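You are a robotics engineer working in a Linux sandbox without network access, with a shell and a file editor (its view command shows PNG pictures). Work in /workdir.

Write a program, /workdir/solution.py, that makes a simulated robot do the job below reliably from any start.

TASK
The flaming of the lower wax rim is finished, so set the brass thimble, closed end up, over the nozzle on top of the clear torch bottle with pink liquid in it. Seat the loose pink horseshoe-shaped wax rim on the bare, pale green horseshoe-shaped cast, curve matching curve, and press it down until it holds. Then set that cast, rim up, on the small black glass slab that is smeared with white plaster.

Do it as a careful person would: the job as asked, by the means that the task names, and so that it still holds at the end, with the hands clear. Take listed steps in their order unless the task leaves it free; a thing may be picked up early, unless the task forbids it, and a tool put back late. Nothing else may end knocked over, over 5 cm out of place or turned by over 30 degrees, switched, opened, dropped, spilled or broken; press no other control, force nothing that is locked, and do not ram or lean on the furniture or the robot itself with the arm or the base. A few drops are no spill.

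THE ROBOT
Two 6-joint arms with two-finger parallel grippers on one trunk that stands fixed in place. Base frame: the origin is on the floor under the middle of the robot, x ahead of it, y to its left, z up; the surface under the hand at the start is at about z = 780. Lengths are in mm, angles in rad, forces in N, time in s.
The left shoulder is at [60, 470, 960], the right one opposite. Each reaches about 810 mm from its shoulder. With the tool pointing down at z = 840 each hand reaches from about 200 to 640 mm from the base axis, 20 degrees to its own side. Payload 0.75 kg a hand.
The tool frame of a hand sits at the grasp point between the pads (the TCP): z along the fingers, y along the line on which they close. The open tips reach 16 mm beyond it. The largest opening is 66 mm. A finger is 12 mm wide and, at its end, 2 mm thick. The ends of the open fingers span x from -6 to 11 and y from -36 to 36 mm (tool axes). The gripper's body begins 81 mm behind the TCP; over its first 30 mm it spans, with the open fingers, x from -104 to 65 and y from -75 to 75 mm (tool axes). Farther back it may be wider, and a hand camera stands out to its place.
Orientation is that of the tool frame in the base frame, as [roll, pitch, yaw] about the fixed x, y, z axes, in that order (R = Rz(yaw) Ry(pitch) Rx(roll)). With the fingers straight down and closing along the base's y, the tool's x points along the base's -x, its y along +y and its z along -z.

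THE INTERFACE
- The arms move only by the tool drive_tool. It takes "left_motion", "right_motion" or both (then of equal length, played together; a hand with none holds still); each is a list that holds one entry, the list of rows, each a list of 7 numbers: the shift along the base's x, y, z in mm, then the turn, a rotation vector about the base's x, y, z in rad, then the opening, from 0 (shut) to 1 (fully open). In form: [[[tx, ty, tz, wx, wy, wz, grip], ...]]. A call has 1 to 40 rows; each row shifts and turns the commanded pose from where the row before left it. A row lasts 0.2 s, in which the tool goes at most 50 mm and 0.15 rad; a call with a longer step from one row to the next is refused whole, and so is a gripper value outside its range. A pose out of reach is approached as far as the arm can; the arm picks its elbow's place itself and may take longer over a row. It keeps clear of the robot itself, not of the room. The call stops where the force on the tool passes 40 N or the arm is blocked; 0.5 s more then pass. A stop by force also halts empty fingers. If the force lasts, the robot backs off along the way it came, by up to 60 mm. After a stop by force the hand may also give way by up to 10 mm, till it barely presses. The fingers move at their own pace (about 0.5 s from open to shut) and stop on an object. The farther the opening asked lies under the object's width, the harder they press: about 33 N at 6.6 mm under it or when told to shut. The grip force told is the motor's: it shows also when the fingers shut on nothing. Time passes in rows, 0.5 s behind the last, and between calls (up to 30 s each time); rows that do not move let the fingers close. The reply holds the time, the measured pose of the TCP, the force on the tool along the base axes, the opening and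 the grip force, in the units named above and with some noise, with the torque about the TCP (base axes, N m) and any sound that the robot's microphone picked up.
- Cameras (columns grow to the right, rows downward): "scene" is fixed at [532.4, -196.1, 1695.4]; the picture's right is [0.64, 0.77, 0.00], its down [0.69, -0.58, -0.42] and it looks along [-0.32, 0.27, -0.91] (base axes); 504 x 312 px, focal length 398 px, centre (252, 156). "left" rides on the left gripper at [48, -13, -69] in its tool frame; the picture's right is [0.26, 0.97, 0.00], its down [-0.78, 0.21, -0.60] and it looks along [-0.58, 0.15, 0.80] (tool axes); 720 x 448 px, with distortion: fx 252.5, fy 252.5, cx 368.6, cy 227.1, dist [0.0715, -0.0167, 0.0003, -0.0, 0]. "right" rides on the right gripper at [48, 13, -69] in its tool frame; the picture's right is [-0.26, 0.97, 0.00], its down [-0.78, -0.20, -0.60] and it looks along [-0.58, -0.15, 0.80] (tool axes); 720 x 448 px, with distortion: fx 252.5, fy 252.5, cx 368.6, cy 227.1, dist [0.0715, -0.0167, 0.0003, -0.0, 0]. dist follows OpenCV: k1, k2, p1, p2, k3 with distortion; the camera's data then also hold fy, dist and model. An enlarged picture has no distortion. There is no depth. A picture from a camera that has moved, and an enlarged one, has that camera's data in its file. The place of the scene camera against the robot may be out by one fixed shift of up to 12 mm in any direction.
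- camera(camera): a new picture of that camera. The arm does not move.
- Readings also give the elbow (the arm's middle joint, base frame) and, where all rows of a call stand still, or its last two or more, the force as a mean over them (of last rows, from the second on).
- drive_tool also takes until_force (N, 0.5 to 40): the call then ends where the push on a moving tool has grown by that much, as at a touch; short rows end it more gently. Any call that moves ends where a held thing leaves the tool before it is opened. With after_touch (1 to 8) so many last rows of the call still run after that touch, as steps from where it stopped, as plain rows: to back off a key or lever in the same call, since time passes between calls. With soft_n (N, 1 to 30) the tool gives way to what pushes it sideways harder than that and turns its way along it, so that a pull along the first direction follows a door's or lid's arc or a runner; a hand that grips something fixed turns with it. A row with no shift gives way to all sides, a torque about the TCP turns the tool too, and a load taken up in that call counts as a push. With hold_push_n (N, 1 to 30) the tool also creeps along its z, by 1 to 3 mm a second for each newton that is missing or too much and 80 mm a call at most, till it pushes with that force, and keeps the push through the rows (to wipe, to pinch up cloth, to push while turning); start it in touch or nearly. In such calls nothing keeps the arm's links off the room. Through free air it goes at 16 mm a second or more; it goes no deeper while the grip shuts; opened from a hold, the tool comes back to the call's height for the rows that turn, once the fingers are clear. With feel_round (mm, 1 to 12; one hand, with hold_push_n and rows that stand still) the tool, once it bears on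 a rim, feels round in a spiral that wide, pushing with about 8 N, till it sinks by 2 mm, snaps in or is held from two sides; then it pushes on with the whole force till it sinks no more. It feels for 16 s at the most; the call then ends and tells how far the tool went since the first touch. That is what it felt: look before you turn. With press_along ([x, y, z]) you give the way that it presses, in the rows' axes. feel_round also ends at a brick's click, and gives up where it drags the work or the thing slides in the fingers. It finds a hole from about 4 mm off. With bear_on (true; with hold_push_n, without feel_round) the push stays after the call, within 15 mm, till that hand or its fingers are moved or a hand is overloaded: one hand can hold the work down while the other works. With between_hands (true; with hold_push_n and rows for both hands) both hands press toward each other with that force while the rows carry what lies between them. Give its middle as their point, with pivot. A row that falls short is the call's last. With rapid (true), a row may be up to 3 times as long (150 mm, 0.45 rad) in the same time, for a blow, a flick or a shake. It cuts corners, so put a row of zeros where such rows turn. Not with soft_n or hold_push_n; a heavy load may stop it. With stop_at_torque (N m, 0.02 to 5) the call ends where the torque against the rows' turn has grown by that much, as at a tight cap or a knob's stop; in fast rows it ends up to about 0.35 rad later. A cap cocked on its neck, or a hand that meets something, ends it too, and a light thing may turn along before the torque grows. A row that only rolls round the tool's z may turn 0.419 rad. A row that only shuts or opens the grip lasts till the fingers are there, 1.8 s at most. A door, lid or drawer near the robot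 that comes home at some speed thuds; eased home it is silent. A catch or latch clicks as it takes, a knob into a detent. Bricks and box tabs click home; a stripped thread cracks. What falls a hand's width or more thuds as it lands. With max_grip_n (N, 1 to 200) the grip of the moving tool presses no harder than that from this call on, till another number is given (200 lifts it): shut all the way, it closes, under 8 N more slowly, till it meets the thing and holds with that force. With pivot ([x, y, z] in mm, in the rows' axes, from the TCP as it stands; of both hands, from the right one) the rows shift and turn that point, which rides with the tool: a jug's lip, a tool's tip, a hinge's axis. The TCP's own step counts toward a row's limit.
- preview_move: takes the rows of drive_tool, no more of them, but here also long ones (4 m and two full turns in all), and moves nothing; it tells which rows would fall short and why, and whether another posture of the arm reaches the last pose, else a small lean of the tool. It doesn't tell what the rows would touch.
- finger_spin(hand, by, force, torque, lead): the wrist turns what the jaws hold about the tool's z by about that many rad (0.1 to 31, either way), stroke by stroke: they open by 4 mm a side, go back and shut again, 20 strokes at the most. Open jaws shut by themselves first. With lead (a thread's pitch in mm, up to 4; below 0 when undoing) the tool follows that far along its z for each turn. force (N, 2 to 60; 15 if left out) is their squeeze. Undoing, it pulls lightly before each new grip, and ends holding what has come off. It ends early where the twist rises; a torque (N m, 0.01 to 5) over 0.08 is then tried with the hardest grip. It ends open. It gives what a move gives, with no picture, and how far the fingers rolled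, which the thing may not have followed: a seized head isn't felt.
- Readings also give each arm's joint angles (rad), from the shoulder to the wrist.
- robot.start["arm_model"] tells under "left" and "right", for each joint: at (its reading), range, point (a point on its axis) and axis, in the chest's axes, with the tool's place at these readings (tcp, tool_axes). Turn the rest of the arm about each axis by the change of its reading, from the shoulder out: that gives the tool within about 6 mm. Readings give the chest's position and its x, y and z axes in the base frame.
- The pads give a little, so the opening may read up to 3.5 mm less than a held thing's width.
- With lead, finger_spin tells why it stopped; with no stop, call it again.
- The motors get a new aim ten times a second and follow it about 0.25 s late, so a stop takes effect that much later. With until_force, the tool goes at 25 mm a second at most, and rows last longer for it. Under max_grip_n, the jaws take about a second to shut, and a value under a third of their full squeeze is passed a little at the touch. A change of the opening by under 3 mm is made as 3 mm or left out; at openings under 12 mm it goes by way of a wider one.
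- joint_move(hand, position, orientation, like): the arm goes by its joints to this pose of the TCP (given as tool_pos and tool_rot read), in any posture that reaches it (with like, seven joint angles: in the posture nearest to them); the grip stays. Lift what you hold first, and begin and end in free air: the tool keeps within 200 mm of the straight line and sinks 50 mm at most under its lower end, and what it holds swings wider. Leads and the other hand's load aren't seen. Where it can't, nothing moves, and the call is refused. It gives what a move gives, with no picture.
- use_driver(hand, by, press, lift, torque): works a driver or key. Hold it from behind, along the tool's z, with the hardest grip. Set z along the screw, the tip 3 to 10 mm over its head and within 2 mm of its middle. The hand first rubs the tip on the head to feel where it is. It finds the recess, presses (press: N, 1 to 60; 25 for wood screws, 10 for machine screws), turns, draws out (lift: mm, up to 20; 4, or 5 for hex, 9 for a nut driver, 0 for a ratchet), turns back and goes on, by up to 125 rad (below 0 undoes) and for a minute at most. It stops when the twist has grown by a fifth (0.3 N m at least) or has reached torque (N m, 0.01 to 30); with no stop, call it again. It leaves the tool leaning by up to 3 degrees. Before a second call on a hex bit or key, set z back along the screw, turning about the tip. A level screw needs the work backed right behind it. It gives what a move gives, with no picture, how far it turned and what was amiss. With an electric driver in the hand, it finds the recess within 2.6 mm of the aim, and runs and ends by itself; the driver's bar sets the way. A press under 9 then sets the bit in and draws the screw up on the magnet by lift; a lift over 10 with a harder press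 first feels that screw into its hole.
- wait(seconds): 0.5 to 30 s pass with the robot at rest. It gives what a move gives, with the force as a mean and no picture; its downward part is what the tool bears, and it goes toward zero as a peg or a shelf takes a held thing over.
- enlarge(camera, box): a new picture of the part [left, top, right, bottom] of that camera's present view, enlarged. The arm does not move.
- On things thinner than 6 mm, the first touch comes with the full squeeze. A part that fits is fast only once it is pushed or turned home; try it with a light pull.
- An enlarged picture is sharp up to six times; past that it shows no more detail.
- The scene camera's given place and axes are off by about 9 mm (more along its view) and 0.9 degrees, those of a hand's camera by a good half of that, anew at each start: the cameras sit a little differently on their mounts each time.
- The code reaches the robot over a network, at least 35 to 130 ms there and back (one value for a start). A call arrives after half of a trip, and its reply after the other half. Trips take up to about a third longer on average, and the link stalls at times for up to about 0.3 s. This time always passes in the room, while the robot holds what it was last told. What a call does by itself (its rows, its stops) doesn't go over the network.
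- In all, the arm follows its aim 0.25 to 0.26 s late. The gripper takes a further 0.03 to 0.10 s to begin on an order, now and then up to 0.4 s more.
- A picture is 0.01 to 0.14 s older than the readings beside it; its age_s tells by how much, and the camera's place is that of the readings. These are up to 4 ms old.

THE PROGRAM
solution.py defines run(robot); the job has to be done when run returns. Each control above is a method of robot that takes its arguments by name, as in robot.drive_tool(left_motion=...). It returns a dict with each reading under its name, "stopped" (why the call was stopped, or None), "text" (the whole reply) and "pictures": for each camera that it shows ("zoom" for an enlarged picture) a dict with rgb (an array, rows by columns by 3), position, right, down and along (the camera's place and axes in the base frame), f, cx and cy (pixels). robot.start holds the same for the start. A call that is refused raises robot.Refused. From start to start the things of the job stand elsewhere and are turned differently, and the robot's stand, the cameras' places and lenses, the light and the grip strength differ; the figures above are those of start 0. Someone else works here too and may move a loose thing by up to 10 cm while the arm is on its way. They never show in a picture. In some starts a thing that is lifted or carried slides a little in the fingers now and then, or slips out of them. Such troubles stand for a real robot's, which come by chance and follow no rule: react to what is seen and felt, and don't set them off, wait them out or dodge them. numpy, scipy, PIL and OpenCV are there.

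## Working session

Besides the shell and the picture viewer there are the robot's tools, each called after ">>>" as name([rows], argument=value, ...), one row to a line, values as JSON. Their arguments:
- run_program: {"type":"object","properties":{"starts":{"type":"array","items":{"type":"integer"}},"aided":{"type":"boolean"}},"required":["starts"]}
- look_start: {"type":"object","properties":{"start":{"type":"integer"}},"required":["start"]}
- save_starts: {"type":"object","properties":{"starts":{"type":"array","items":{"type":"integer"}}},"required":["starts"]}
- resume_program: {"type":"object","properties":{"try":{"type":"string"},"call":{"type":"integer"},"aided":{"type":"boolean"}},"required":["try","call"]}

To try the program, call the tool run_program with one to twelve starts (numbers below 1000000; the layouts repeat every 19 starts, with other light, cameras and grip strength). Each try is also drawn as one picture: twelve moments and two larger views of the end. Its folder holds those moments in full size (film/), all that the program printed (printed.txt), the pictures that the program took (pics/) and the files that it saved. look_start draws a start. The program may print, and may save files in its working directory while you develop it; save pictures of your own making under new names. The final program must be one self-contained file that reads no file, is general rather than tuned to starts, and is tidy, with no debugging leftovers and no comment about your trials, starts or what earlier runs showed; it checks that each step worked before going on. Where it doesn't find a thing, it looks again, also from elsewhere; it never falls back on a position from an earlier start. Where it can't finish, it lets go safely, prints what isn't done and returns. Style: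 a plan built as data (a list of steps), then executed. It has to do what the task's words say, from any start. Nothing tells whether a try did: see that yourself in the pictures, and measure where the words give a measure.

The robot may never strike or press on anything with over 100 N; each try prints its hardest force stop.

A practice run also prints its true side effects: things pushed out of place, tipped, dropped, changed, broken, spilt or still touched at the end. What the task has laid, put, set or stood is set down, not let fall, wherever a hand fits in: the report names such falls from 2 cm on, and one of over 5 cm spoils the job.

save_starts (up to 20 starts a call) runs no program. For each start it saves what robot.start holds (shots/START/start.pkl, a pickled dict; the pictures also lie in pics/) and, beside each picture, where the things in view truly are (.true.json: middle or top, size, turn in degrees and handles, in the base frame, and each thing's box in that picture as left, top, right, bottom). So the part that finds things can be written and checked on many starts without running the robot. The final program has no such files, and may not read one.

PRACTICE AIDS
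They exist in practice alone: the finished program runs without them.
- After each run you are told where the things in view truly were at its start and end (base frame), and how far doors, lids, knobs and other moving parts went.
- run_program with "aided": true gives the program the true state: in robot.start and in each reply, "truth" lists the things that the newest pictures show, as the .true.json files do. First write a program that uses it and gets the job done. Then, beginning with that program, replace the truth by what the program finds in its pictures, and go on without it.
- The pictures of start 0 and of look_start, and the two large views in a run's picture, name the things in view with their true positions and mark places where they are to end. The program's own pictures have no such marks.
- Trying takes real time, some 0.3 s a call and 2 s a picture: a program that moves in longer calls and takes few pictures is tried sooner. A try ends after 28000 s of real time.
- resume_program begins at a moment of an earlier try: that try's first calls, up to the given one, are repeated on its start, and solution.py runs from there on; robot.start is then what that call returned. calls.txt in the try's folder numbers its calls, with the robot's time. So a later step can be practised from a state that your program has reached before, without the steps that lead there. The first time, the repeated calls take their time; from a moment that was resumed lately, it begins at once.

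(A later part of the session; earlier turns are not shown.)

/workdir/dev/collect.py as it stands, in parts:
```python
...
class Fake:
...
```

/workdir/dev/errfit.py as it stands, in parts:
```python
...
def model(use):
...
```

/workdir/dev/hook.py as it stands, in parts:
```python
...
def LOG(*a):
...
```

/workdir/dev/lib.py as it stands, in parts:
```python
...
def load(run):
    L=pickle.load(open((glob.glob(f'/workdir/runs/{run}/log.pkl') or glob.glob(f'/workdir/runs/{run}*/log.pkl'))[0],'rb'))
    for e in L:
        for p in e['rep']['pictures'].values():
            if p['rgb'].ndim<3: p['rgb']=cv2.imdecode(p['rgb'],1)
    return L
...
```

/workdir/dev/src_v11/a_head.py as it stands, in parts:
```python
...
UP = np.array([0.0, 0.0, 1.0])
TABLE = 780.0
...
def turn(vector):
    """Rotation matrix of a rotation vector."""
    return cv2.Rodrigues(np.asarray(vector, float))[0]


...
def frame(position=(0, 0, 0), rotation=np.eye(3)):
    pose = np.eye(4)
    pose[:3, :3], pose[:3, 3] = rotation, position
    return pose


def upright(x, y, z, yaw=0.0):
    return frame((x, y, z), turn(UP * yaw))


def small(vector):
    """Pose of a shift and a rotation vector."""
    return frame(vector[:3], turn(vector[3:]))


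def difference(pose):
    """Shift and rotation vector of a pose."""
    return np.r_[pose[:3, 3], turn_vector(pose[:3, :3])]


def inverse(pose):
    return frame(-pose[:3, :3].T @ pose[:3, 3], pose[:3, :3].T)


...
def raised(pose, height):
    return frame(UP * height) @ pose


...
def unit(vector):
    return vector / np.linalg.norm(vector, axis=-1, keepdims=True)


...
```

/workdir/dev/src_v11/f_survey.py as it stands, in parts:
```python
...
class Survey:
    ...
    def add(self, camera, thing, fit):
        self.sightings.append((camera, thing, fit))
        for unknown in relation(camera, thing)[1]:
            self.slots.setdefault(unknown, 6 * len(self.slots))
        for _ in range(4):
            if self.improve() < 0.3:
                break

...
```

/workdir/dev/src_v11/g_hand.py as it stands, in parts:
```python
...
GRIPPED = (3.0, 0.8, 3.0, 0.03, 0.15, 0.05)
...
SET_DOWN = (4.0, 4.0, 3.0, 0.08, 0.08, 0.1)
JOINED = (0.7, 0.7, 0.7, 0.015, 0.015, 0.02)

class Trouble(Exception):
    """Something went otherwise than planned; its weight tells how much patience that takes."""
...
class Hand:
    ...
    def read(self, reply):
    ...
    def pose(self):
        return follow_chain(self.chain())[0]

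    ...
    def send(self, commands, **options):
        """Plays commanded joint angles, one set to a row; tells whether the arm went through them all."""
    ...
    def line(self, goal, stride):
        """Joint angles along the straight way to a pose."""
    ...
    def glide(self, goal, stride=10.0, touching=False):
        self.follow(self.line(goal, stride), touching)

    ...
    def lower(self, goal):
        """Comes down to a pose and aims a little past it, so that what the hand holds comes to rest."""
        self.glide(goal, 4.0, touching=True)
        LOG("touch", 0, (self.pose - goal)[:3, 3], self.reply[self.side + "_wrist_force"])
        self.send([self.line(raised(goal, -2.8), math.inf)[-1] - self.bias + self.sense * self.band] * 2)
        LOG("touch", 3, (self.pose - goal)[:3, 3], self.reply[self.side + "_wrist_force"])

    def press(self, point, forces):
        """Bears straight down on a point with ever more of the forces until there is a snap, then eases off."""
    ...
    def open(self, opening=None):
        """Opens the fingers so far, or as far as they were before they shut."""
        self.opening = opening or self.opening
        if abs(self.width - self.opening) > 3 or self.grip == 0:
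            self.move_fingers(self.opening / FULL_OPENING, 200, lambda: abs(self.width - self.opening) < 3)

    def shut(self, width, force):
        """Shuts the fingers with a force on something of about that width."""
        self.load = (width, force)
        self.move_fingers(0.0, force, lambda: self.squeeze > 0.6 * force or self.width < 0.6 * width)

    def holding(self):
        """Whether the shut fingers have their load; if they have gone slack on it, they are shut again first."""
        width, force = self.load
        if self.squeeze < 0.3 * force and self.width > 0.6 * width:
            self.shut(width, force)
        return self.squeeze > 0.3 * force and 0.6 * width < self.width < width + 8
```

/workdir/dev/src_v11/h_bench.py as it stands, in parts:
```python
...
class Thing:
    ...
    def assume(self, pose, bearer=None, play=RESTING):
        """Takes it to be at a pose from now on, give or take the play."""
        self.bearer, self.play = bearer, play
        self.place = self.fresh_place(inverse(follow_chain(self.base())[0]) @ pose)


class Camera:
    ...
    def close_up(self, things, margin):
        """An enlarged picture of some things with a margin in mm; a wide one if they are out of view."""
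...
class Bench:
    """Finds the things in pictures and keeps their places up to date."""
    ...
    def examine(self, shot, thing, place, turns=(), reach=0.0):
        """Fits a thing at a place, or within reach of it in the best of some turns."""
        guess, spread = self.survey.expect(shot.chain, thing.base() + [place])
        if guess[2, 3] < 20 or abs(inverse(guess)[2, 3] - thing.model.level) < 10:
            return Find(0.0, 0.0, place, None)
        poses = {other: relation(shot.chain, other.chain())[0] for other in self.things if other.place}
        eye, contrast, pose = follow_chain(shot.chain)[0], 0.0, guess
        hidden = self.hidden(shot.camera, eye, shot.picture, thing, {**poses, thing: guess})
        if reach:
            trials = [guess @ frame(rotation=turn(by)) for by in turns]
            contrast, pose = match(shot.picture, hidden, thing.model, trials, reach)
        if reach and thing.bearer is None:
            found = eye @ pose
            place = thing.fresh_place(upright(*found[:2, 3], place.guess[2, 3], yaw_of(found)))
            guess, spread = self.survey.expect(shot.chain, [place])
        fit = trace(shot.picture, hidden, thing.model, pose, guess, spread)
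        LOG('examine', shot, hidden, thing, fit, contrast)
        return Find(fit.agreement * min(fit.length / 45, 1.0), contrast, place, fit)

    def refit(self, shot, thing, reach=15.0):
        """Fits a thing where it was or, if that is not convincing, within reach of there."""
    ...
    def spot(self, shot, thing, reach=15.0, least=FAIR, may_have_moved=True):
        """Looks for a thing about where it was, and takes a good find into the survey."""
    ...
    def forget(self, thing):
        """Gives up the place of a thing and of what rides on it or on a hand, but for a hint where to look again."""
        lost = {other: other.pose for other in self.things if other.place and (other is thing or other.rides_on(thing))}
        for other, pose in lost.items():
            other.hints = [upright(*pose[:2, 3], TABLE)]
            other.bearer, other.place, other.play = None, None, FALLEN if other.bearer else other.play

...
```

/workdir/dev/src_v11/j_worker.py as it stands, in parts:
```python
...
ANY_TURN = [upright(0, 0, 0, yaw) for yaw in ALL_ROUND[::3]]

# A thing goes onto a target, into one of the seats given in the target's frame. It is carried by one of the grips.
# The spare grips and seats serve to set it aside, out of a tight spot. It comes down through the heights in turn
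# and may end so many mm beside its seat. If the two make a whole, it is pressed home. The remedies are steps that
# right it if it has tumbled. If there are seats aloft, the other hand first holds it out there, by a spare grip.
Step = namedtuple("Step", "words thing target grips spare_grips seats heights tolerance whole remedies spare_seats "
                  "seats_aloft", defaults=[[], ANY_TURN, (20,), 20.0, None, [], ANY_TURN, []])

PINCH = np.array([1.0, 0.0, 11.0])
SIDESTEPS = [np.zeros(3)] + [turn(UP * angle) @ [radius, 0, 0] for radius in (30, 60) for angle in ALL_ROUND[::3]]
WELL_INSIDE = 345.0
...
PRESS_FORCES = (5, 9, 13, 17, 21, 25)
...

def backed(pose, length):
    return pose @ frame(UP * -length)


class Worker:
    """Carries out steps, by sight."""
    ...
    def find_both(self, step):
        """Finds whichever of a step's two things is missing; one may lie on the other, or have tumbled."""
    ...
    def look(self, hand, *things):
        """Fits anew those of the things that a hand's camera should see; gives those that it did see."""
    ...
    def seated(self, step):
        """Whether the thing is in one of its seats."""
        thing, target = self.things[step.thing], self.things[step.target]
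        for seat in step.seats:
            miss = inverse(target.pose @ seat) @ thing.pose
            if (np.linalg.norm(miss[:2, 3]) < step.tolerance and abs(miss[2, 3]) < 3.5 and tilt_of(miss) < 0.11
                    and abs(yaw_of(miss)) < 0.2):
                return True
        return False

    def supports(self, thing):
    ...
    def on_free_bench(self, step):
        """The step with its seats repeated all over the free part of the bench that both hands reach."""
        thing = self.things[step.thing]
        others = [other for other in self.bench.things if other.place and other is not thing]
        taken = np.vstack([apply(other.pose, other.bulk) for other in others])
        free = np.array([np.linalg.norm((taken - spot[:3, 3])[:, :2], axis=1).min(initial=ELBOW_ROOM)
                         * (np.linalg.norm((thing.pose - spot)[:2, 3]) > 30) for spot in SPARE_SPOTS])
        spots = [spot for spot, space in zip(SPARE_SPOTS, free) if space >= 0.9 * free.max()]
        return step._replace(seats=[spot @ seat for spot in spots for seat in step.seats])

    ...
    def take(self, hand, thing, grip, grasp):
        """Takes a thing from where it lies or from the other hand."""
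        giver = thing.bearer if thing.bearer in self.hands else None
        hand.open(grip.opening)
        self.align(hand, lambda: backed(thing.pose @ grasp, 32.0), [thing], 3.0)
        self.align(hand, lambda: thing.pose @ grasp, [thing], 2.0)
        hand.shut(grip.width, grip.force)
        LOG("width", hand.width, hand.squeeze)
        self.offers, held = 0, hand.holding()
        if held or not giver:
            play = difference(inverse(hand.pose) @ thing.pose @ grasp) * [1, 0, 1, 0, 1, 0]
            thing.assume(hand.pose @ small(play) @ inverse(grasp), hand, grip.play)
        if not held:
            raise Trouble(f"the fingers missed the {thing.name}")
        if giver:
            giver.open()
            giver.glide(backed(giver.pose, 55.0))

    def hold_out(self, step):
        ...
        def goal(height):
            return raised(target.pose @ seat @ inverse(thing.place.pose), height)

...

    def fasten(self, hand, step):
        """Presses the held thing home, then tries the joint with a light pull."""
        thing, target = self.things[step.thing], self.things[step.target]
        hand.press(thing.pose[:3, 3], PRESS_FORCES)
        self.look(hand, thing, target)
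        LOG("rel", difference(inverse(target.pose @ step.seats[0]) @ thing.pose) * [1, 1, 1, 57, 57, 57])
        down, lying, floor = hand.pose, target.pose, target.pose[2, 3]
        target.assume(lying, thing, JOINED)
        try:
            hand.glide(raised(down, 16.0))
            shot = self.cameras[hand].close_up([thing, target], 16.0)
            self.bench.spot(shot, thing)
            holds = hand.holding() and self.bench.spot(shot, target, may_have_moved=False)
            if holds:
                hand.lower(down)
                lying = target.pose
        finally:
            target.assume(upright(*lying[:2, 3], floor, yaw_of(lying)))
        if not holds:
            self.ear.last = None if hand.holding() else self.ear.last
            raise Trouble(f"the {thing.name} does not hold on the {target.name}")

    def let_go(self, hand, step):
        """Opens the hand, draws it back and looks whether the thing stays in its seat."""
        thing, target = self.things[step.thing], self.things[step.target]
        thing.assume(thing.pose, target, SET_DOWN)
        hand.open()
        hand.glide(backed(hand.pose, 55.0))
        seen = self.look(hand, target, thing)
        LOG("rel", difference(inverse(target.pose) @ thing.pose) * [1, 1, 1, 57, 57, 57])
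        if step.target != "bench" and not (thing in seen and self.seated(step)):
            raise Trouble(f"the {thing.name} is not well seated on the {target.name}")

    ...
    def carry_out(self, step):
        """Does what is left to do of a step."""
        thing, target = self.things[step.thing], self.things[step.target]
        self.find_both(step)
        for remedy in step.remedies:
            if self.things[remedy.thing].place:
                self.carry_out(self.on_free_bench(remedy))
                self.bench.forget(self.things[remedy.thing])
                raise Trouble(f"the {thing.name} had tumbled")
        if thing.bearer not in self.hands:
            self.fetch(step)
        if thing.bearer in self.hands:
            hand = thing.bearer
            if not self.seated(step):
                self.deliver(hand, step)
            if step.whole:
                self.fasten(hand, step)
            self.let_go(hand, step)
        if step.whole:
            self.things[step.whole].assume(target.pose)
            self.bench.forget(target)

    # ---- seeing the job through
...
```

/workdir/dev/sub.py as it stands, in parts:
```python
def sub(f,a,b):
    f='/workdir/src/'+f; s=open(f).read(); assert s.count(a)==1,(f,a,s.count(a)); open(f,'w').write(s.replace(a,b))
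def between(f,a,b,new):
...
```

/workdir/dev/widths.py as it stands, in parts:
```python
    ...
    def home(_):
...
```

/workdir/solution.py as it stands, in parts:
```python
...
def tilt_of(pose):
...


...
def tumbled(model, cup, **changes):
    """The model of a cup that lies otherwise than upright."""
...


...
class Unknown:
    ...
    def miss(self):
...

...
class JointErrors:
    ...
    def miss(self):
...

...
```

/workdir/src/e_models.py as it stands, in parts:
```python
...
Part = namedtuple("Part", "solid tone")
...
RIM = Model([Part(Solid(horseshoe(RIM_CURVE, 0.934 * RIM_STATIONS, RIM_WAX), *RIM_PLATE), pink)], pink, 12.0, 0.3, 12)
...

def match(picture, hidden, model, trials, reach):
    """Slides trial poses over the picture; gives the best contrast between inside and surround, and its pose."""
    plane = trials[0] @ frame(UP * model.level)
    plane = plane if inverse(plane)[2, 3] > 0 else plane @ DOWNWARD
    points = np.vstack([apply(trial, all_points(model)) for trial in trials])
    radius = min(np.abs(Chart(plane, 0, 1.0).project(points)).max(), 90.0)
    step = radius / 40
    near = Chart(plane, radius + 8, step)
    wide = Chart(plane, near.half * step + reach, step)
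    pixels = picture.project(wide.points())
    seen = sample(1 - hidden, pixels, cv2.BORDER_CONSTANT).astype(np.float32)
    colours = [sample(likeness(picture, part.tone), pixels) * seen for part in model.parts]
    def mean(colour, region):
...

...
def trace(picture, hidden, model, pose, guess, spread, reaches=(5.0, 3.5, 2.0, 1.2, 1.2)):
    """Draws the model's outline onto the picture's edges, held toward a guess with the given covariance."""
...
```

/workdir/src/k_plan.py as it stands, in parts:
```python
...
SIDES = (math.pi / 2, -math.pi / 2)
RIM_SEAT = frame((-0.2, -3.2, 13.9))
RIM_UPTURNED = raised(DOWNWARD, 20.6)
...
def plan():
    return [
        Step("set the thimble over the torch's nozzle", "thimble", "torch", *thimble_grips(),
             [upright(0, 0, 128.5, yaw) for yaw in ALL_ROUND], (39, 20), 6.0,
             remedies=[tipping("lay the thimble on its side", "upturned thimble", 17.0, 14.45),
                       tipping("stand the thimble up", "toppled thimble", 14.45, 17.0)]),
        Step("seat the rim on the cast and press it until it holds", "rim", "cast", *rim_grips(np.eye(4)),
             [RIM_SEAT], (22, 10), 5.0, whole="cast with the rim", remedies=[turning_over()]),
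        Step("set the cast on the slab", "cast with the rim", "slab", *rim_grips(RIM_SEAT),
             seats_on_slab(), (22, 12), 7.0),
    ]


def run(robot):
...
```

```bash
cd /workdir/dev; python3 - <<'E'
from sub import *
between('j_worker.py','    def fasten(self','    def let_go(self','''    def pull_test(self, step):
        """Whether the target comes along when the held thing is lifted; if so, they count as a whole from now on."""
        thing, target, whole = (self.things[name] for name in (step.thing, step.target, step.whole))
        hand, lying = thing.bearer, (target.bearer, target.place, target.play)
        height = TABLE + step.seats[0][2, 3] + 18.0 - thing.pose[2, 3]
        if height > 5:
            hand.glide(raised(hand.pose, height))
        target.assume(thing.pose @ inverse(step.seats[0]), thing, JOINED)
        shot = self.cameras[hand].close_up([thing, target], 16.0)
        self.bench.spot(shot, thing)
        if not (hand.holding() and self.bench.spot(shot, target, least=self.bench.GOOD, may_have_moved=False)):
            target.bearer, target.place, target.play = lying
            return False
        whole.assume(target.pose, hand, GRIPPED)
        self.bench.forget(thing)
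        self.done.add(step.words)
        return True

    def fasten(self, hand, step):
        """Presses the held thing home, tries the joint and lets the whole stand."""
        thing, target, whole = (self.things[name] for name in (step.thing, step.target, step.whole))
        hand.press(thing.pose[:3, 3], PRESS_FORCES)
        self.look(hand, thing, target)
        LOG("rel", difference(inverse(target.pose @ step.seats[0]) @ thing.pose) * [1, 1, 1, 57, 57, 57])
        down = hand.pose
        if not self.pull_test(step):
            self.ear.last = None if hand.holding() else self.ear.last
            raise Trouble(f"the {thing.name} does not hold on the {target.name}")
        hand.lower(down)
        whole.assume(standing(whole.pose))
        hand.release()
        self.look(hand, whole)

''')
sub('j_worker.py','''        hand.open()
        hand.glide(backed(hand.pose, 55.0))
        seen =''','''        hand.release()
        seen =''')
sub('j_worker.py','''            giver.open()
            giver.glide(backed(giver.pose, 55.0))
''','''            giver.release()
''')
sub('j_worker.py','''def backed(pose, length):
    return pose @ frame(UP * -length)


''','')
sub('j_worker.py','''        thing, target = self.things[step.thing], self.things[step.target]
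        self.find_both(step)
''','''        thing = self.things[step.thing]
        if step.whole and thing.bearer in self.hands and self.pull_test(step):
            return
        self.find_both(step)
''')
sub('j_worker.py','''                self.fasten(hand, step)
            self.let_go(hand, step)
        if step.whole:
            self.things[step.whole].assume(target.pose)
            self.bench.forget(target)
''','''                self.fasten(hand, step)
            else:
                self.let_go(hand, step)
''')
sub('g_hand.py','''    def shut(self''','''    def release(self):
        """Opens the fingers and draws them back."""
        self.open()
        self.glide(backed(self.pose, 55.0))

    def shut(self''')
sub('g_hand.py','JOINED = (0.7, 0.7, 0.7, 0.015, 0.015, 0.02)','JOINED = (1.0, 1.0, 1.2, 0.025, 0.025, 0.025)')
sub('g_hand.py','''        """Comes down to a pose and aims a little past it, so that what the hand holds comes to rest."""''','''        """Comes down to a pose and aims a little past it, so that its load comes to rest; if held up, it eases off."""''')
sub('g_hand.py','''        self.send([self.line(raised(goal, -2.8), math.inf)[-1] - self.bias + self.sense * self.band] * 2)
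''','''        past = self.line(raised(goal, -2.8), math.inf)[-1] + self.sense * self.band
        self.send([(past if self.pose[2, 3] < goal[2, 3] + 4.5 else self.joints) - self.bias] * 2)
''')
sub('h_bench.py','other.hints = [upright(*pose[:2, 3], TABLE)]','other.hints = [standing(pose)]')
sub('k_plan.py','RIM_SEAT = frame((-0.2, -3.2, 13.9))','RIM_SEAT = frame((-0.2, -3.5, 14.2))')
E
sed -n 15,100p ../src/a_head.py; grep -h "touch 0" ../runs/0[345]*/dev.txt | python3 -c "
import sys,re,numpy as np
a=np.array([[float(x) for x in re.findall(r'-?\d+\.\d*',l[l.index('touch'):])[:3]] for l in sys.stdin]); print(len(a),np.percentile(a[:,2],[1,50,90,99,100]),np.sort(a[:,2])[-12:], np.percentile(np.hypot(a[:,0],a[:,1]),[50,90,99,100]))"
```

```text
import cv2
import numpy as np
from scipy.linalg import block_diag
from scipy.spatial.distance import cdist
from scipy.spatial.transform import Rotation

UP = np.array([0.0, 0.0, 1.0])
TABLE = 780.0
FULL_OPENING = 66.0
DOWNWARD = np.diag([-1.0, 1.0, -1.0, 1.0])


# ------------------------------------------------------------------ geometry

def turn(vector):
    """Rotation matrix of a rotation vector."""
    return cv2.Rodrigues(np.asarray(vector, float))[0]


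def turn_vector(matrix):
    return Rotation.from_matrix(matrix).as_rotvec()


def frame(position=(0, 0, 0), rotation=np.eye(3)):
    pose = np.eye(4)
    pose[:3, :3], pose[:3, 3] = rotation, position
    return pose


def upright(x, y, z, yaw=0.0):
    return frame((x, y, z), turn(UP * yaw))


def small(vector):
    """Pose of a shift and a rotation vector."""
    return frame(vector[:3], turn(vector[3:]))


def difference(pose):
    """Shift and rotation vector of a pose."""
    return np.r_[pose[:3, 3], turn_vector(pose[:3, :3])]


def inverse(pose):
    return frame(-pose[:3, :3].T @ pose[:3, 3], pose[:3, :3].T)


def apply(pose, points):
    return np.asarray(points, float) @ pose[:3, :3].T + pose[:3, 3]


def twists(pose):
    """How small shifts and turns along a pose's own axes move everything that rides on it."""
    rotation = pose[:3, :3]
    return np.block([[rotation, np.cross(pose[:3, 3], rotation.T).T], [np.zeros((3, 3)), rotation]])


def raised(pose, height):
    return frame(UP * height) @ pose


def yaw_of(pose):
    return math.atan2(pose[1, 0] - pose[0, 1], pose[0, 0] + pose[1, 1])


def tilt_of(pose):
    return math.acos(np.clip(pose[2, 2], -1, 1))


def wrapped(angle):
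    return (angle + math.pi) % (2 * math.pi) - math.pi


def unit(vector):
    return vector / np.linalg.norm(vector, axis=-1, keepdims=True)


def angle_about(axis, a, b):
    """The turn about the axis that takes a toward b."""
    return math.atan2(np.linalg.det([axis, a, b]), a @ b - (a @ axis) * (b @ axis))


def pointing(heading, lean=0.0):
    """Tool rotation whose camera faces the heading, the fingers leaning that way from straight down."""
    return turn(UP * heading) @ turn([0, -lean, 0]) @ DOWNWARD[:3, :3]
502 [-0.999  0.8    1.8    4.392  7.8  ] [2.6 2.7 3.1 3.2 3.2 3.6 4.4 5.3 6.5 6.9 7.7 7.8] [0.98488578 1.86572964 3.1014022  4.00499688]
```

```bash
cd /workdir/dev; python3 - <<'E'
from sub import *
sub('a_head.py','''def yaw_of(pose):''','''def backed(pose, length):
    return pose @ frame(UP * -length)


def standing(pose):
    """The pose brought upright onto the bench."""
    return upright(*pose[:2, 3], TABLE, yaw_of(pose))


def yaw_of(pose):''')
E
cat > t_reach.py <<'E'
import sys
sys.argv=sys.argv[:1]
exec(open('/workdir/dev/collect.py').read())
_spot=Bench.spot; _L=LOG
def spot(s,shot,thing,*a,**k):
    global LOG
    ok=_spot(s,shot,thing,*a,**k)
    if not ok and isinstance(thing.bearer,Hand):
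        print(N[0],[round(s.refit(shot,thing,r).merit,2) for r in (15,20,25,30)],flush=True)
    if N[0]>103: raise StopIteration
    return ok
Bench.spot=spot; run_='050_start13'
try: run(Fake(pickle.load(open(f'/workdir/runs/{run_}/log.pkl','rb'))))
except (StopIteration,RuntimeError): pass
E
export OMP_NUM_THREADS=1; python3 t_reach.py; cd ..; python3 dev/tile.py 050_start13 480 85 87 91
```

```text
laid upside down
the rim had tumbled
the rim is not where it was
87 [np.float64(0.21), np.float64(0.21), np.float64(0.21), np.float64(0.21)]
89 [np.float64(0.21), np.float64(0.21), np.float64(0.21), np.float64(0.15)]
the rim does not hold on the cast
91 [np.float64(0.27), np.float64(0.27), np.float64(0.27), np.float64(0.21)]
93 [np.float64(0.21), np.float64(0.21), np.float64(0.21), np.float64(0.21)]
95 [np.float64(0.27), np.float64(0.27), np.float64(0.27), np.float64(0.08)]
97 [np.float64(0.18), np.float64(0.18), np.float64(0.18), np.float64(0.17)]
99 [np.float64(0.14), np.float64(0.14), np.float64(0.14), np.float64(0.14)]
101 [np.float64(0.34), np.float64(0.34), np.float64(0.34), np.float64(0.13)]
the rim does not hold on the cast
```

View /tmp/a.png

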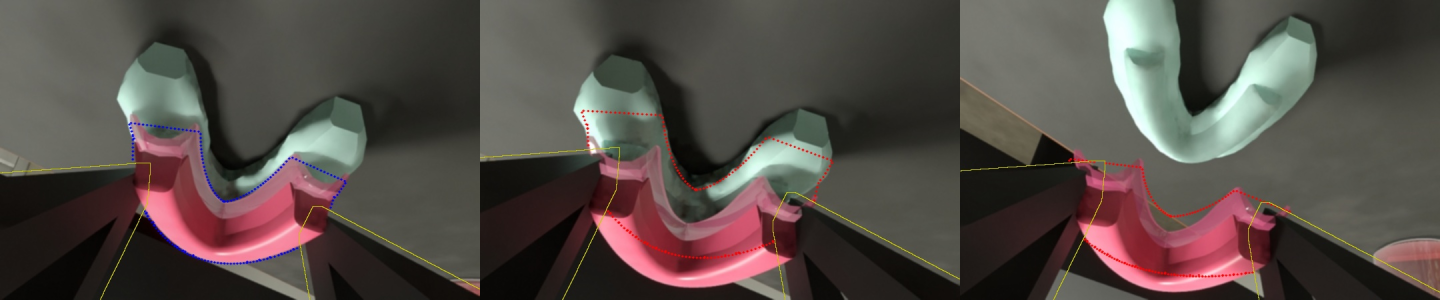

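```bash
cd /workdir/dev; python3 - <<'E'
from sub import *
sub('e_models.py','''def match(picture, hidden, model, trials, reach):
    """Slides trial poses over the picture; gives the best contrast between inside and surround, and its pose."""
    plane = trials[0] @ frame(UP * model.level)
''','''def match(picture, hidden, model, trials, plane, reach):
    """Slides trial poses along a plane; gives the best contrast between inside and surround, and its pose."""
''')
sub('h_bench.py','''            contrast, pose = match(shot.picture, hidden, thing.model, trials, reach)
''','''            level = guess @ frame(UP * thing.model.level)
            plane = frame(level[:3, 3]) if isinstance(thing.bearer, Hand) else level
            contrast, pose = match(shot.picture, hidden, thing.model, trials, plane, reach)
''')
E
cat > t_plane.py <<'E'
from fit2 import *
M=RIM._replace(parts=[Part(RIM.parts[0].solid,lambda t:t)])
H=[d for d in D if d['held'] and d['name']=='rim' and d['world'][2,3]<860 and d['world'][2,2]>.9 and d['length']>170 and d['merit']>.7]
rng=np.random.default_rng(0); res=[]
for d in H[::2]:
    p=d['pic']; p.colours=[d['tone'].astype('f4')]; sp=np.diag([.8,3,3,.15,.05,.05])**2
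    true=trace(p,d['hidden'],M,d['pose'],d['pose'],sp).pose
    for k in range(4):
        a=rng.uniform(0,2*np.pi); r=(7,13)[k%2]; g=true@small([0,r*np.cos(a),r*np.sin(a),rng.normal(0,.15),0,0]); row=[r]
        trials=[g@frame(rotation=turn([t,0,0])) for t in (0,*Bench.SMALL_TURNS)]; lev=g@frame(UP*12)
        for plane in (lev,frame(lev[:3,3])):
            f=trace(p,d['hidden'],M,match(p,d['hidden'],M,trials,plane,15.)[1],g,sp); row.append(np.linalg.norm((f.pose-true)[:3,3])<2.5 and f.agreement>.68)
        res.append(row)
res=np.array(res,float); print(len(res),[res[res[:,0]==r].mean(0) for r in (7,13)])
E
export OMP_NUM_THREADS=1; time python3 t_plane.py
```

```text
148 [array([7.  , 0.93, 0.96]), array([13.  ,  0.61,  0.7 ])]
real	0m25.514s
user	0m24.767s
sys	0m0.704s
```

```bash
cd /workdir/dev; python3 - <<'E'
s=open('t_plane.py').read()
s=s.replace("for plane in (lev,frame(lev[:3,3])):","t0=trials\n        for plane,trials in ((frame(lev[:3,3]),t0),(frame(lev[:3,3]),[frame(unit(lev[:3,3])*z)@t for t in t0 for z in (0,-8,8)]),(lev,[g@frame(UP*z)@inverse(g)@t for t in t0 for z in (0,-7,7)])):")
open('t_plane.py','w').write(s)
E
export OMP_NUM_THREADS=1; time python3 t_plane.py
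```

```text
148 [array([7.  , 0.96, 0.97, 0.96]), array([13.  ,  0.7 ,  0.95,  0.89])]
real	0m47.251s
user	0m46.635s
sys	0m0.596s
```

```bash
cd /workdir/dev; python3 - <<'E'
from sub import *
sub('h_bench.py','''            trials = [guess @ frame(rotation=turn(by)) for by in turns]
            level = guess @ frame(UP * thing.model.level)
            plane = frame(level[:3, 3]) if isinstance(thing.bearer, Hand) else level
''','''            trials, plane = [guess @ frame(rotation=turn(by)) for by in turns], guess @ frame(UP * thing.model.level)
            if isinstance(thing.bearer, Hand):
                plane = frame(plane[:3, 3])
                trials = [frame(unit(plane[:3, 3]) * depth) @ trial for trial in trials for depth in (0, -8, 8)]
''')
sub('h_bench.py','''"""Fits a thing at a place, or within reach of it in the best of some turns."""''','''"""Fits a thing at a place, or within reach of it in the best of some turns and, if it is held, depths."""''')
sub('j_worker.py','''            miss = inverse(target.pose @ seat) @ thing.pose
            if (np.linalg.norm(miss[:2, 3]) < step.tolerance and abs(miss[2, 3]) < 3.5 and tilt_of(miss) < 0.11
                    and abs(yaw_of(miss)) < 0.2):
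                return True
        return False
''','''            miss = inverse(target.pose @ seat) @ thing.pose
            misses = np.abs([np.linalg.norm(miss[:2, 3]), tilt_of(miss), miss[2, 3], yaw_of(miss)])
            if (misses < (*step.tolerance, 3.5, 0.2)).all():
                return True
        return False
''')
between('j_worker.py','# A thing goes onto a target','PINCH =','''# A thing goes onto a target, into one of the seats given in the target's frame. It is carried by one of the grips.
# The spare grips and seats serve to set it aside, out of a tight spot. It comes down through the heights in turn;
# the tolerance tells how far beside its seat and how aslant it may end. If the two make a whole, it is pressed home.
# The remedies are steps that right it if it has tumbled. If there are seats aloft, the other hand first holds it
# out there, by a spare grip.
Step = namedtuple("Step", "words thing target grips spare_grips seats heights tolerance whole remedies spare_seats "
                  "seats_aloft", defaults=[[], ANY_TURN, (20,), (20.0, 0.11), None, [], ANY_TURN, []])

''')
sub('k_plan.py','(39, 20), 6.0,','(39, 20), (6.0, 0.11),')
sub('k_plan.py','(22, 10), 5.0,','(22, 10), (5.0, 0.065),')
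sub('k_plan.py','(22, 12), 7.0)','(22, 12), (7.0, 0.11))')
E
cat > stuck.py <<'E'


# dev only: the first pull test is misjudged, so that the cast hangs on the rim unknown
_pull = Worker.pull_test
def pull_once(self, step):
    if not hasattr(self, 'cheated'):
        self.cheated = True; hand = self.things[step.thing].bearer
        hand.glide(raised(hand.pose, 16.0)); LOG('TEXT', 'CHEAT'); return False
    ok = _pull(self, step); LOG('TEXT', 'PULL', ok); return ok
Worker.pull_test = pull_once
E
cd ..; bash dev/mk.sh dev/stuck.py; python3 -c "exec(open('solution.py').read())"
```

```text
(no output)
```

>>> run_program(starts=[172,121,118,124])

```text
start 172: the program ran to its end; ended at 116 s after 73 calls; force stops 0; side effects: none; picture: runs/052_start172/film.png
truly, at the start (base frame, mm): tall snuffing thimble middle [406.0, -63.0, 797.0], turned 179.0 degrees; torch head middle [523.0, 46.0, 916.0], turned 26.0 degrees; lower jaw cast middle [321.0, 214.0, 791.0], turned 102.0 degrees; mixing slab middle [527.0, 168.0, 782.0], turned -154.0 degrees; lower wax rim middle [394.0, 70.0, 790.0], turned -90.0 degrees; alcohol torch middle [523.0, 46.0, 843.0], turned 26.0 degrees; plaster lump middle [507.0, 130.0, 789.0], turned -151.0 degrees; hot rim plate middle [620.0, -84.0, 789.0], turned -87.0 degrees
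truly, at the end (base frame, mm): tall snuffing thimble middle [523.0, 46.0, 926.0], turned 176.0 degrees; torch head middle [523.0, 46.0, 916.0], turned 26.0 degrees; lower jaw cast middle [542.0, 187.0, 796.0], turned -64.0 degrees; mixing slab middle [527.0, 168.0, 782.0], turned -154.0 degrees; lower wax rim middle [537.0, 184.0, 809.0], turned -64.0 degrees; plaster lump middle [507.0, 130.0, 789.0], turned -151.0 degrees; sponge middle [605.0, -300.0, 796.0]
truly, parts that move: top drawer slides from 0 (shut) to 320 (open) mm: 0 at the start, 0 to 0 on the way, 0 at the end; curing box door turns from 0 (shut) to 115 (open) degrees: 0 at the start, 0 to 0 on the way, 0 at the end; tooth box lid turns from 0 (shut) to 170 (open) degrees: -0 at the start, -0 to -0 on the way, -0 at the end; tooth box lid turns from 0 (shut) to 170 (open) degrees: -0 at the start, -0 to -0 on the way, -0 at the end; tooth box lid turns from 0 (shut) to 170 (open) degrees: -0 at the start, -0 to -0 on the way, -0 at the end; tooth box lid turns from 0 (shut) to 170 (open) degrees: -0 at the start, -0 to -0 on the way, -0 at the end; tooth box lid turns from 0 (shut) to 170 (open) degrees: -0 at the start, -0 to -0 on the way, -0 at the end; pliers handle turns from 0 (shut) to -22 (open) degrees: 0 at the start, 0 to 0 on the way, 0 at the end
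the rim does not hold on the cast

start 121: the program ran to its end; ended at 157 s after 122 calls; force stops 0; side effects: none; picture: runs/052_start121/film.png
truly, at the start (base frame, mm): tall snuffing thimble middle [319.0, -154.0, 797.0], turned -77.0 degrees; torch head middle [406.0, -32.0, 916.0], turned -10.0 degrees; lower jaw cast middle [404.0, 286.0, 791.0], turned 50.0 degrees; mixing slab middle [518.0, 140.0, 782.0], turned 68.0 degrees; alcohol torch middle [406.0, -32.0, 843.0], turned -10.0 degrees; lower wax rim middle [394.0, 70.0, 790.0], turned -90.0 degrees; plaster lump middle [507.0, 181.0, 789.0], turned 71.0 degrees; hot rim plate middle [620.0, -84.0, 789.0], turned -87.0 degrees
truly, at the end (base frame, mm): tall snuffing thimble middle [406.0, -32.0, 926.0], turned -122.0 degrees; torch head middle [406.0, -32.0, 916.0], turned -10.0 degrees; lower jaw cast middle [519.0, 111.0, 796.0], turned 23.0 degrees; mixing slab middle [518.0, 140.0, 782.0], turned 68.0 degrees; plaster lump middle [507.0, 181.0, 789.0], turned 71.0 degrees; alcohol torch middle [406.0, -32.0, 843.0], turned -10.0 degrees; lower wax rim middle [522.0, 107.0, 809.0], turned 23.0 degrees
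truly, parts that move: curing box door turns from 0 (shut) to 115 (open) degrees: 0 at the start, 0 to 0 on the way, 0 at the end; tooth box lid turns from 0 (shut) to 170 (open) degrees: -0 at the start, -0 to -0 on the way, -0 at the end; tooth box lid turns from 0 (shut) to 170 (open) degrees: -0 at the start, -0 to -0 on the way, -0 at the end; pliers handle turns from 0 (shut) to -22 (open) degrees: 0 at the start, 0 to 0 on the way, 0 at the end; tooth box lid turns from 0 (shut) to 170 (open) degrees: -0 at the start, -0 to -0 on the way, -0 at the end; tooth box lid turns from 0 (shut) to 170 (open) degrees: -0 at the start, -0 to -0 on the way, -0 at the end
the rim does not hold on the cast

start 118: the program ran to its end; ended at 142 s after 93 calls; force stops 0; side effects: none; picture: runs/052_start118/film.png
truly, at the start (base frame, mm): tall snuffing thimble middle [381.0, -140.0, 797.0], turned 137.0 degrees; torch head middle [442.0, -58.0, 916.0], turned 113.0 degrees; lower jaw cast middle [359.0, 186.0, 791.0], turned -112.0 degrees; mixing slab middle [509.0, 83.0, 782.0], turned 101.0 degrees; lower wax rim middle [344.0, 20.0, 790.0], turned -90.0 degrees; plaster lump middle [478.0, 112.0, 789.0], turned 104.0 degrees; alcohol torch middle [442.0, -58.0, 843.0], turned 113.0 degrees; hot rim plate middle [570.0, -134.0, 789.0], turned -87.0 degrees
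truly, at the end (base frame, mm): tall snuffing thimble middle [440.0, -59.0, 926.0], turned 168.0 degrees; torch head middle [442.0, -58.0, 916.0], turned 114.0 degrees; lower jaw cast middle [528.0, 60.0, 796.0], turned 26.0 degrees; mixing slab middle [509.0, 83.0, 782.0], turned 101.0 degrees; alcohol torch middle [442.0, -58.0, 843.0], turned 114.0 degrees; sponge middle [555.0, -350.0, 796.0]; plaster lump middle [478.0, 112.0, 789.0], turned 104.0 degrees
truly, parts that move: curing box door turns from 0 (shut) to 115 (open) degrees: 0 at the start, 0 to 0 on the way, 0 at the end; start button slides from 0 (shut) to 3 (open) mm: -0 at the start, -0 to -0 on the way, -0 at the end; tooth box lid turns from 0 (shut) to 170 (open) degrees: -0 at the start, -0 to -0 on the way, -0 at the end; tooth box lid turns from 0 (shut) to 170 (open) degrees: -0 at the start, -0 to -0 on the way, -0 at the end; tooth box lid turns from 0 (shut) to 170 (open) degrees: -0 at the start, -0 to -0 on the way, -0 at the end; tooth box lid turns from 0 (shut) to 170 (open) degrees: -0 at the start, -0 to -0 on the way, -0 at the end; pliers handle turns from 0 (shut) to -22 (open) degrees: 0 at the start, 0 to 0 on the way, 0 at the end
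the thimble is not where it was
the rim does not hold on the cast
the cast with the rim has to be taken anew

start 124: the program ran to its end; ended at 147 s after 106 calls; force stops 0; side effects: none; picture: runs/052_start124/film.png
truly, at the start (base frame, mm): tall snuffing thimble middle [372.0, -84.0, 797.0], turned 132.0 degrees; torch head middle [401.0, -193.0, 916.0], turned 62.0 degrees; lower jaw cast middle [318.0, 251.0, 791.0], turned -13.0 degrees; mixing slab middle [469.0, 158.0, 782.0], turned 137.0 degrees; plaster lump middle [427.0, 163.0, 789.0], turned 140.0 degrees; alcohol torch middle [401.0, -193.0, 843.0], turned 62.0 degrees; lower wax rim middle [344.0, 20.0, 790.0], turned -90.0 degrees; hot rim plate middle [570.0, -134.0, 789.0], turned -87.0 degrees
truly, at the end (base frame, mm): tall snuffing thimble middle [401.0, -194.0, 926.0], turned -162.0 degrees; torch head middle [401.0, -193.0, 916.0], turned 62.0 degrees; lower jaw cast middle [492.0, 150.0, 796.0], turned -133.0 degrees; mixing slab middle [469.0, 158.0, 782.0], turned 137.0 degrees; alcohol torch middle [401.0, -193.0, 843.0], turned 62.0 degrees; plaster lump middle [427.0, 163.0, 789.0], turned 140.0 degrees; lower wax rim middle [489.0, 153.0, 809.0], turned -133.0 degrees; sponge middle [555.0, -350.0, 796.0]
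truly, parts that move: curing box door turns from 0 (shut) to 115 (open) degrees: 0 at the start, 0 to 0 on the way, 0 at the end; tooth box lid turns from 0 (shut) to 170 (open) degrees: -0 at the start, -0 to -0 on the way, -0 at the end; tooth box lid turns from 0 (shut) to 170 (open) degrees: -0 at the start, -0 to -0 on the way, -0 at the end; tooth box lid turns from 0 (shut) to 170 (open) degrees: -0 at the start, -0 to -0 on the way, -0 at the end; start button slides from 0 (shut) to 3 (open) mm: -0 at the start, -0 to -0 on the way, -0 at the end; tooth box lid turns from 0 (shut) to 170 (open) degrees: -0 at the start, -0 to -0 on the way, -0 at the end; dial turns from 0 (shut) to 355 (open) degrees: 0 at the start, 0 to 0 on the way, 0 at the end; pliers handle turns from 0 (shut) to -22 (open) degrees: 0 at the start, 0 to 0 on the way, 0 at the end
the left hand has lost its hold
the rim does not hold on the cast
```

```bash
cd /workdir; python3 dev/sum.py 052 | cut -c1-600; grep -B14 -m1 "lost its hold" runs/052_start124/dev.txt | cut -c1-200; echo; sed -n '/heard: snap/,$p' runs/050_start8/dev.txt | grep -v "route\|view\|candid\|reject" | sed -n '18,75p' | cut -c1-190
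```

```text
052_start118 [3]v009 rim merit 0.57; [8]v016 rej thimble right 0.00; [8] T: the thimble is not where it was; [12]v018 rej thimble left 0.00; [12]v019 thimble merit 0.67; [23]route-0.04; [52] SNAP; [57] TEXT CHEAT; [57] T: the rim does not hold on the cast; [58] TEXT PULL True; [68] T: the cast with the rim has to be taken anew; [87]v065 cast with the rim sur 6
052_start121 [31]v017 thimble sur 14; [51]v035 rim merit 0.52; relay; [76]v045 rim sur 5; [89]route-0.68; [98]v057 rim sur 7; [99] SNAP; [104] TEXT CHEAT; [104] T: the rim does not hold on the cast; [105] TEXT PULL True; [105]route-0.12
052_start124 [3]v009 rim merit 0.53; [19]v022 thimble sur 9; [39] STOP stopped in row 1 (left hand): the held thing left the tool; the commanded pose is now the measured o; [40] T: the left hand has lost its hold; [46]v035 rej upturned rim scene 0.60; [47]v036 rej rim scene 0.25; [48]v037 rej upturned rim scene 0.21; [53]v038 rej upturned rim scene 0.20; [54]v039 rej upturned rim left 0.46; [55]v040 rej rim left 0.55; [56]v041 rej rim scene 0.25; [57]v042 rej upturned rim left 0.55; [61]v044 rim merit 0.55; [72]route-0.57; [85] SNAP; [90] TEXT CHEAT; [90] T: the rim does not hold on the cast; 
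052_start172 [15]route-0.79; [48] SNAP; [50]v044 rim sur 8; [53] TEXT CHEAT; [53] T: the rim does not hold on the cast; [54] TEXT PULL True; [54]route-0.19; [67]v060 cast with the rim sur 5
[29] route right 988.44 0 33.69 100.00
[30] follow right 12 [  24.9 -710.1  532.2  -12.5  246.8  166. ] [ -6.9 -12.4 -15.7  -2.2   8.8  -9.6] [ 1.5 -1.3  7.2]
[30] route left 1055.74 0 100.00 56.14
[31] follow left 19 [ 368.8 1143.5 -807.5 -187.9 -392.  1028.5] [  1.4  10.7  23.7  -2.  -16.6  -6.4] [ -2.7   3.6 -12.5]
[32] accept v032 rim left merit 0.99 con 0.00 ag 0.99 len 265 sur 2.09 at [352.6  19.3 790.7] yaw -89.6 tilt 0.0
[33] follow left 3 [ -6.6  49.4   6.4  -6.2 -64.   17.9] [0.7 3.2 0.9 0.2 7.6 0.8] [-1.3  1.8 -2.1]
[34] accept v033 rim left merit 0.99 con 0.00 ag 0.99 len 279 sur 0.65 at [352.5  19.4 790.7] yaw -89.5 tilt 0.0
[34] align [-1.6 -1.7 -1.8  0.6 -0.4 -0. ]
[35] follow left 4 [-10.4  54.2   5.3  -6.8 -67.8  10.5] [ 0.5 -1.2  3.3 -0.2  2.6  7.5] [-0.8  1.1 -0.3]
[36] accept v034 rim left merit 0.99 con 0.00 ag 0.99 len 297 sur 0.76 at [352.4  19.5 790.7] yaw -89.5 tilt 0.0
[36] align [-0.8 -1.  -0.2  0.2 -0.1  0.4]
[37] width 52.80 12.60
[38] follow left 3 [  0.3 -31.6 -18.6   8.   51.5 -11.5] [ 0.3  7.1 -1.4  2.  -3.3  1. ] [-0.4 -0.4 -3.4]
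[39] STOP stopped in row 1 (left hand): the held thing left the tool; the commanded pose is now the measured one [363.5  22.4 829.6]
[40] TROUBLE the left hand has lost its hold

[153] accept v087 cast left merit 1.00 con 0.00 ag 1.00 len 313 sur 0.46 at [297.  122.4 790.5] yaw 139.2 tilt 0.0
[153] accept v088 rim left merit 0.95 con 0.00 ag 0.95 len 429 sur 0.19 at [299.5 124.7 804.1] yaw 139.3 tilt 0.8 rel [-0.2 -3.5 13.8] miss [ 0.  -0.2 -0.1 -0.8 -0.2  0.1]
[153] rel [-0.2 -3.5 13.8 -0.6 -0.4  0. ]
[153] grasp 0.11 ('left', 66.0, array([ -1.8,  -2.2, -56.9]))
[154] follow left 2 [ 39.2 -16.  -51.4 -81.9  83.2  80. ] [-0.6 -1.5 -2.8  2.2  0.   0.3] [ 0.7 -0.9  1.4]
[155] accept v089 cast with the rim left merit 0.99 con 0.00 ag 0.99 len 797 sur 1.43 at [297.5 122.4 790.5] yaw 139.1 tilt 0.1
[156] follow left 4 [   4.    66.1   52.     8.3 -108.7  -14.7] [ 1.7  1.7  5.9  3.4 -1.6 -5.6] [-2.   0.9 -2.2]
[157] accept v090 cast with the rim left merit 1.00 con 0.00 ag 1.00 len 802 sur 1.06 at [297.3 122.6 790.6] yaw 139.1 tilt 0.2
[157] align [ 0.7  1.9 -2.3 -0.3  0.  -0.3]
[158] follow left 3 [  3.1  61.1  17.2  -0.1 -76.    6.1] [ 1.1  1.7 -2.  -1.6  7.6  3.9] [-0.7  0.7 -0.3]
[159] accept v091 cast with the rim left merit 0.97 con 0.00 ag 0.97 len 742 sur 0.92 at [297.2 122.5 790.6] yaw 139.1 tilt 0.2
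[159] align [-0.   1.2 -0.2 -0.3 -0.2  0.1]
[160] width 53.20 12.60
[161] STOP stopped in row 3 (left hand): the held thing left the tool; the commanded pose is now the measured one [290.6 116.6 846.6]
[161] TROUBLE stopped in row 3 (left hand): the held thing left the tool; the commanded pose is now the measured one
[162] STOP stopped in row 1 (left hand): the held thing left the tool; the commanded pose is now the measured one [290.8 116.4 846.6]
[164] follow left 4 [  0.6 -69.1 -56.3  -7.4 131.   16.1] [ 0.2  5.8 -4.6 -3.   4.5  7.2] [ 0.6  0.1 -1.3]
[168] accept v092 cast with the rim left merit 0.95 con 0.00 ag 0.95 len 762 sur 0.14 at [282.  104.  790.2] yaw 137.8 tilt 0.7
[168] grasp 0.11 ('left', 66.0, array([ -2.6,  -2.3, -56.9]))
[169] follow left 2 [ 34.4  25.3 -30.3  15.3  11.4   2.7] [-2.8  7.8  1.2  1.7  1.7  1.2] [ 0.3  1.5 -3.6]
[170] accept v095 cast with the rim left merit 0.99 con 0.00 ag 0.99 len 796 sur 1.14 at [282.1 104.1 790.5] yaw 137.8 tilt 0.7
[171] follow left 4 [  9.8  55.4  41.3   1.1 -99.9  -5.2] [ 2.6  5.4 -5.6 -2.7 11.5  0.9] [-1.   0.4 -0.9]
[172] accept v096 cast with the rim left merit 0.99 con 0.00 ag 0.99 len 800 sur 0.91 at [281.9 104.  790.7] yaw 137.8 tilt 0.7
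[172] align [ 0.1  1.1 -1.1 -0.6 -0.3 -0.2]
[173] follow left 4 [   5.5   51.2   38.2    3.4 -101.2   -3.1] [ 2.4 -3.6  8.6 -3.4 -4.9 -0.5] [-1.2  1.4 -0.6]
[174] accept v097 cast with the rim left merit 0.96 con 0.00 ag 0.96 len 729 sur 1.72 at [281.7 104.2 790.8] yaw 137.8 tilt 0.8
[174] align [ 0.1  1.6 -0.8  0.3 -0.2 -0.3]
[175] width 53.20 12.50
[176] follow left 3 [  0.3 -43.7 -22.4  -1.7  64.3   5. ] [-0.1  3.9 -3.4  1.9 -2.1 -1.4] [ 0.6 -1.1 -0.8]
[177] accept v098 cast with the rim left merit 0.96 con 0.00 ag 0.96 len 707 sur 0.52 at [281.2 104.6 815.2] yaw 136.6 tilt 0.9 rel [18.5 -0.5 37.6] miss [ 0.3 -0.9  0.1 -0.1 -0.6 -0.7]
[178] STOP stopped in row 14 (left hand): the held thing left the tool; the commanded pose is now the measured one [428.8 132.4 852. ]
[178] TROUBLE stopped in row 14 (left hand): the held thing left the tool; the commanded pose is now the measured one
[180] follow left 4 [ -0.3 -48.2 -61.2  -2.2 116.    5.8] [-0.6  8.1 -1.  -1.8 -0.5  4.5] [ 0.4  0.7 -3.8]
[184] follow left 7 [  -1.   -41.4 -329.8   -0.5  373.3    2.5] [ -1.3  16.8 -25.2  -0.2  10.4  -0. ] [ 3.  -1.6 -0.9]
[188] follow left 14 [ 279.1 -587.4  855.9 -370.  -712.2 1170.8] [ 11.8 -13.3   5.4 -27.7  12.7  15.5] [-2.2  2.9  3.9]
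[191] accept v099 cast with the rim left merit 0.89 con 0.00 ag 0.89 len 240 sur 0.26 at [382.2  96.9 789.9] yaw 167.3 tilt 2.1
[191] accept v100 cast with the rim scene merit 0.65 con 0.00 ag 0.65 len 1036 sur 2.90 at [381.  100.1 792.4] yaw 168.0 tilt 1.7
[191] grasp 0.22 ('left', 66.0, array([ -2.3,  -2.8, -56.9]))
[192] follow left 19 [ -197.8   621.2  -493.3   468.4   323.5 -1654.7] [-12.9   1.1  19.   36.  -15.1 -19.7] [-1.5  1.4 -5.2]
[193] accept v101 cast with the rim left merit 0.99 con 0.00 ag 0.99 len 795 sur 2.21 at [381.1  99.5 790.6] yaw 167.8 tilt 1.1
[194] follow left 4 [  19.7   36.8   51.8  -38.5 -112.2   11.3] [-2.6 -5.   5.7  4.  -4.6 -9.1] [0.4 0.7 1. ]
[195] accept v102 cast with the rim left merit 1.00 con 0.00 ag 1.00 len 809 sur 1.47 at [381.3  99.3 790.7] yaw 167.8 tilt 0.8
[195] align [-0.9 -0.2  0.9 -0.1  0.4 -0.2]
[196] follow left 4 [  9.4  49.3  28.8  -7.  -82.4  10.1] [ 1.3 -5.7  8.5 -1.9 -8.3 -0.2] [-0.4  0.3  0.5]
[197] accept v103 cast with the rim left merit 0.97 con 0.00 ag 0.97 len 745 sur 1.34 at [381.4  99.  790.5] yaw 167.8 tilt 0.9
[197] align [-0.2  0.7  0.8  0.3  0.  -0.1]
[198] width 53.50 12.20
[199] follow left 3 [ -0.3 -38.3 -20.4  -0.8  54.1   0.7] [-0.6  1.1  0.3  1.1 -5.9 -3.6] [ 0.9 -0.5 -0.6]
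[200] STOP stopped in row 1 (left hand): the held thing left the tool; the commanded pose is now the measured one [383.4  89.2 849.7]
[200] TROUBLE the left hand has lost its hold
[202] follow left 4 [ -0.2 -50.2 -56.7  -0.5 111.4  10. ] [-0.5  7.9  1.2  2.3 -4.5  2.4] [ 0.1 -0.  -4.3]
[206] accept v104 cast with the rim left merit 0.97 con 0.00 ag 0.97 len 758 sur 0.15 at [374.4  70.6 790. ] yaw 163.1 tilt 0.8
[206] grasp 0.07 ('left', 66.0, array([ -4.1, -10.9, -55.8]))
[207] follow left 3 [ -30.4  -14.2   38.2  140.8  -80.8 -165.5] [-0.3  2.5 -4.7 -1.9  2.3  2.9] [ 1.  -0.1  0. ]
[208] accept v107 cast with the rim left merit 0.99 con 0.00 ag 0.99 len 780 sur 0.50 at [374.4  70.8 790.1] yaw 163.1 tilt 0.8
[209] follow left 4 [ 12.8  61.   34.8  16.9 -88.4 -11.6] [-2.1  3.5  2.8  8.8  2.8 -4.2] [-1.3  0.9 -2.3]
[210] accept v108 cast with the rim left merit 0.97 con 0.00 ag 0.97 len 762 sur 1.23 at [374.2  70.7 790.2] yaw 163.1 tilt 0.7
[210] align [-1.5  1.3 -2.4 -0.7  0.2  0.2]
```

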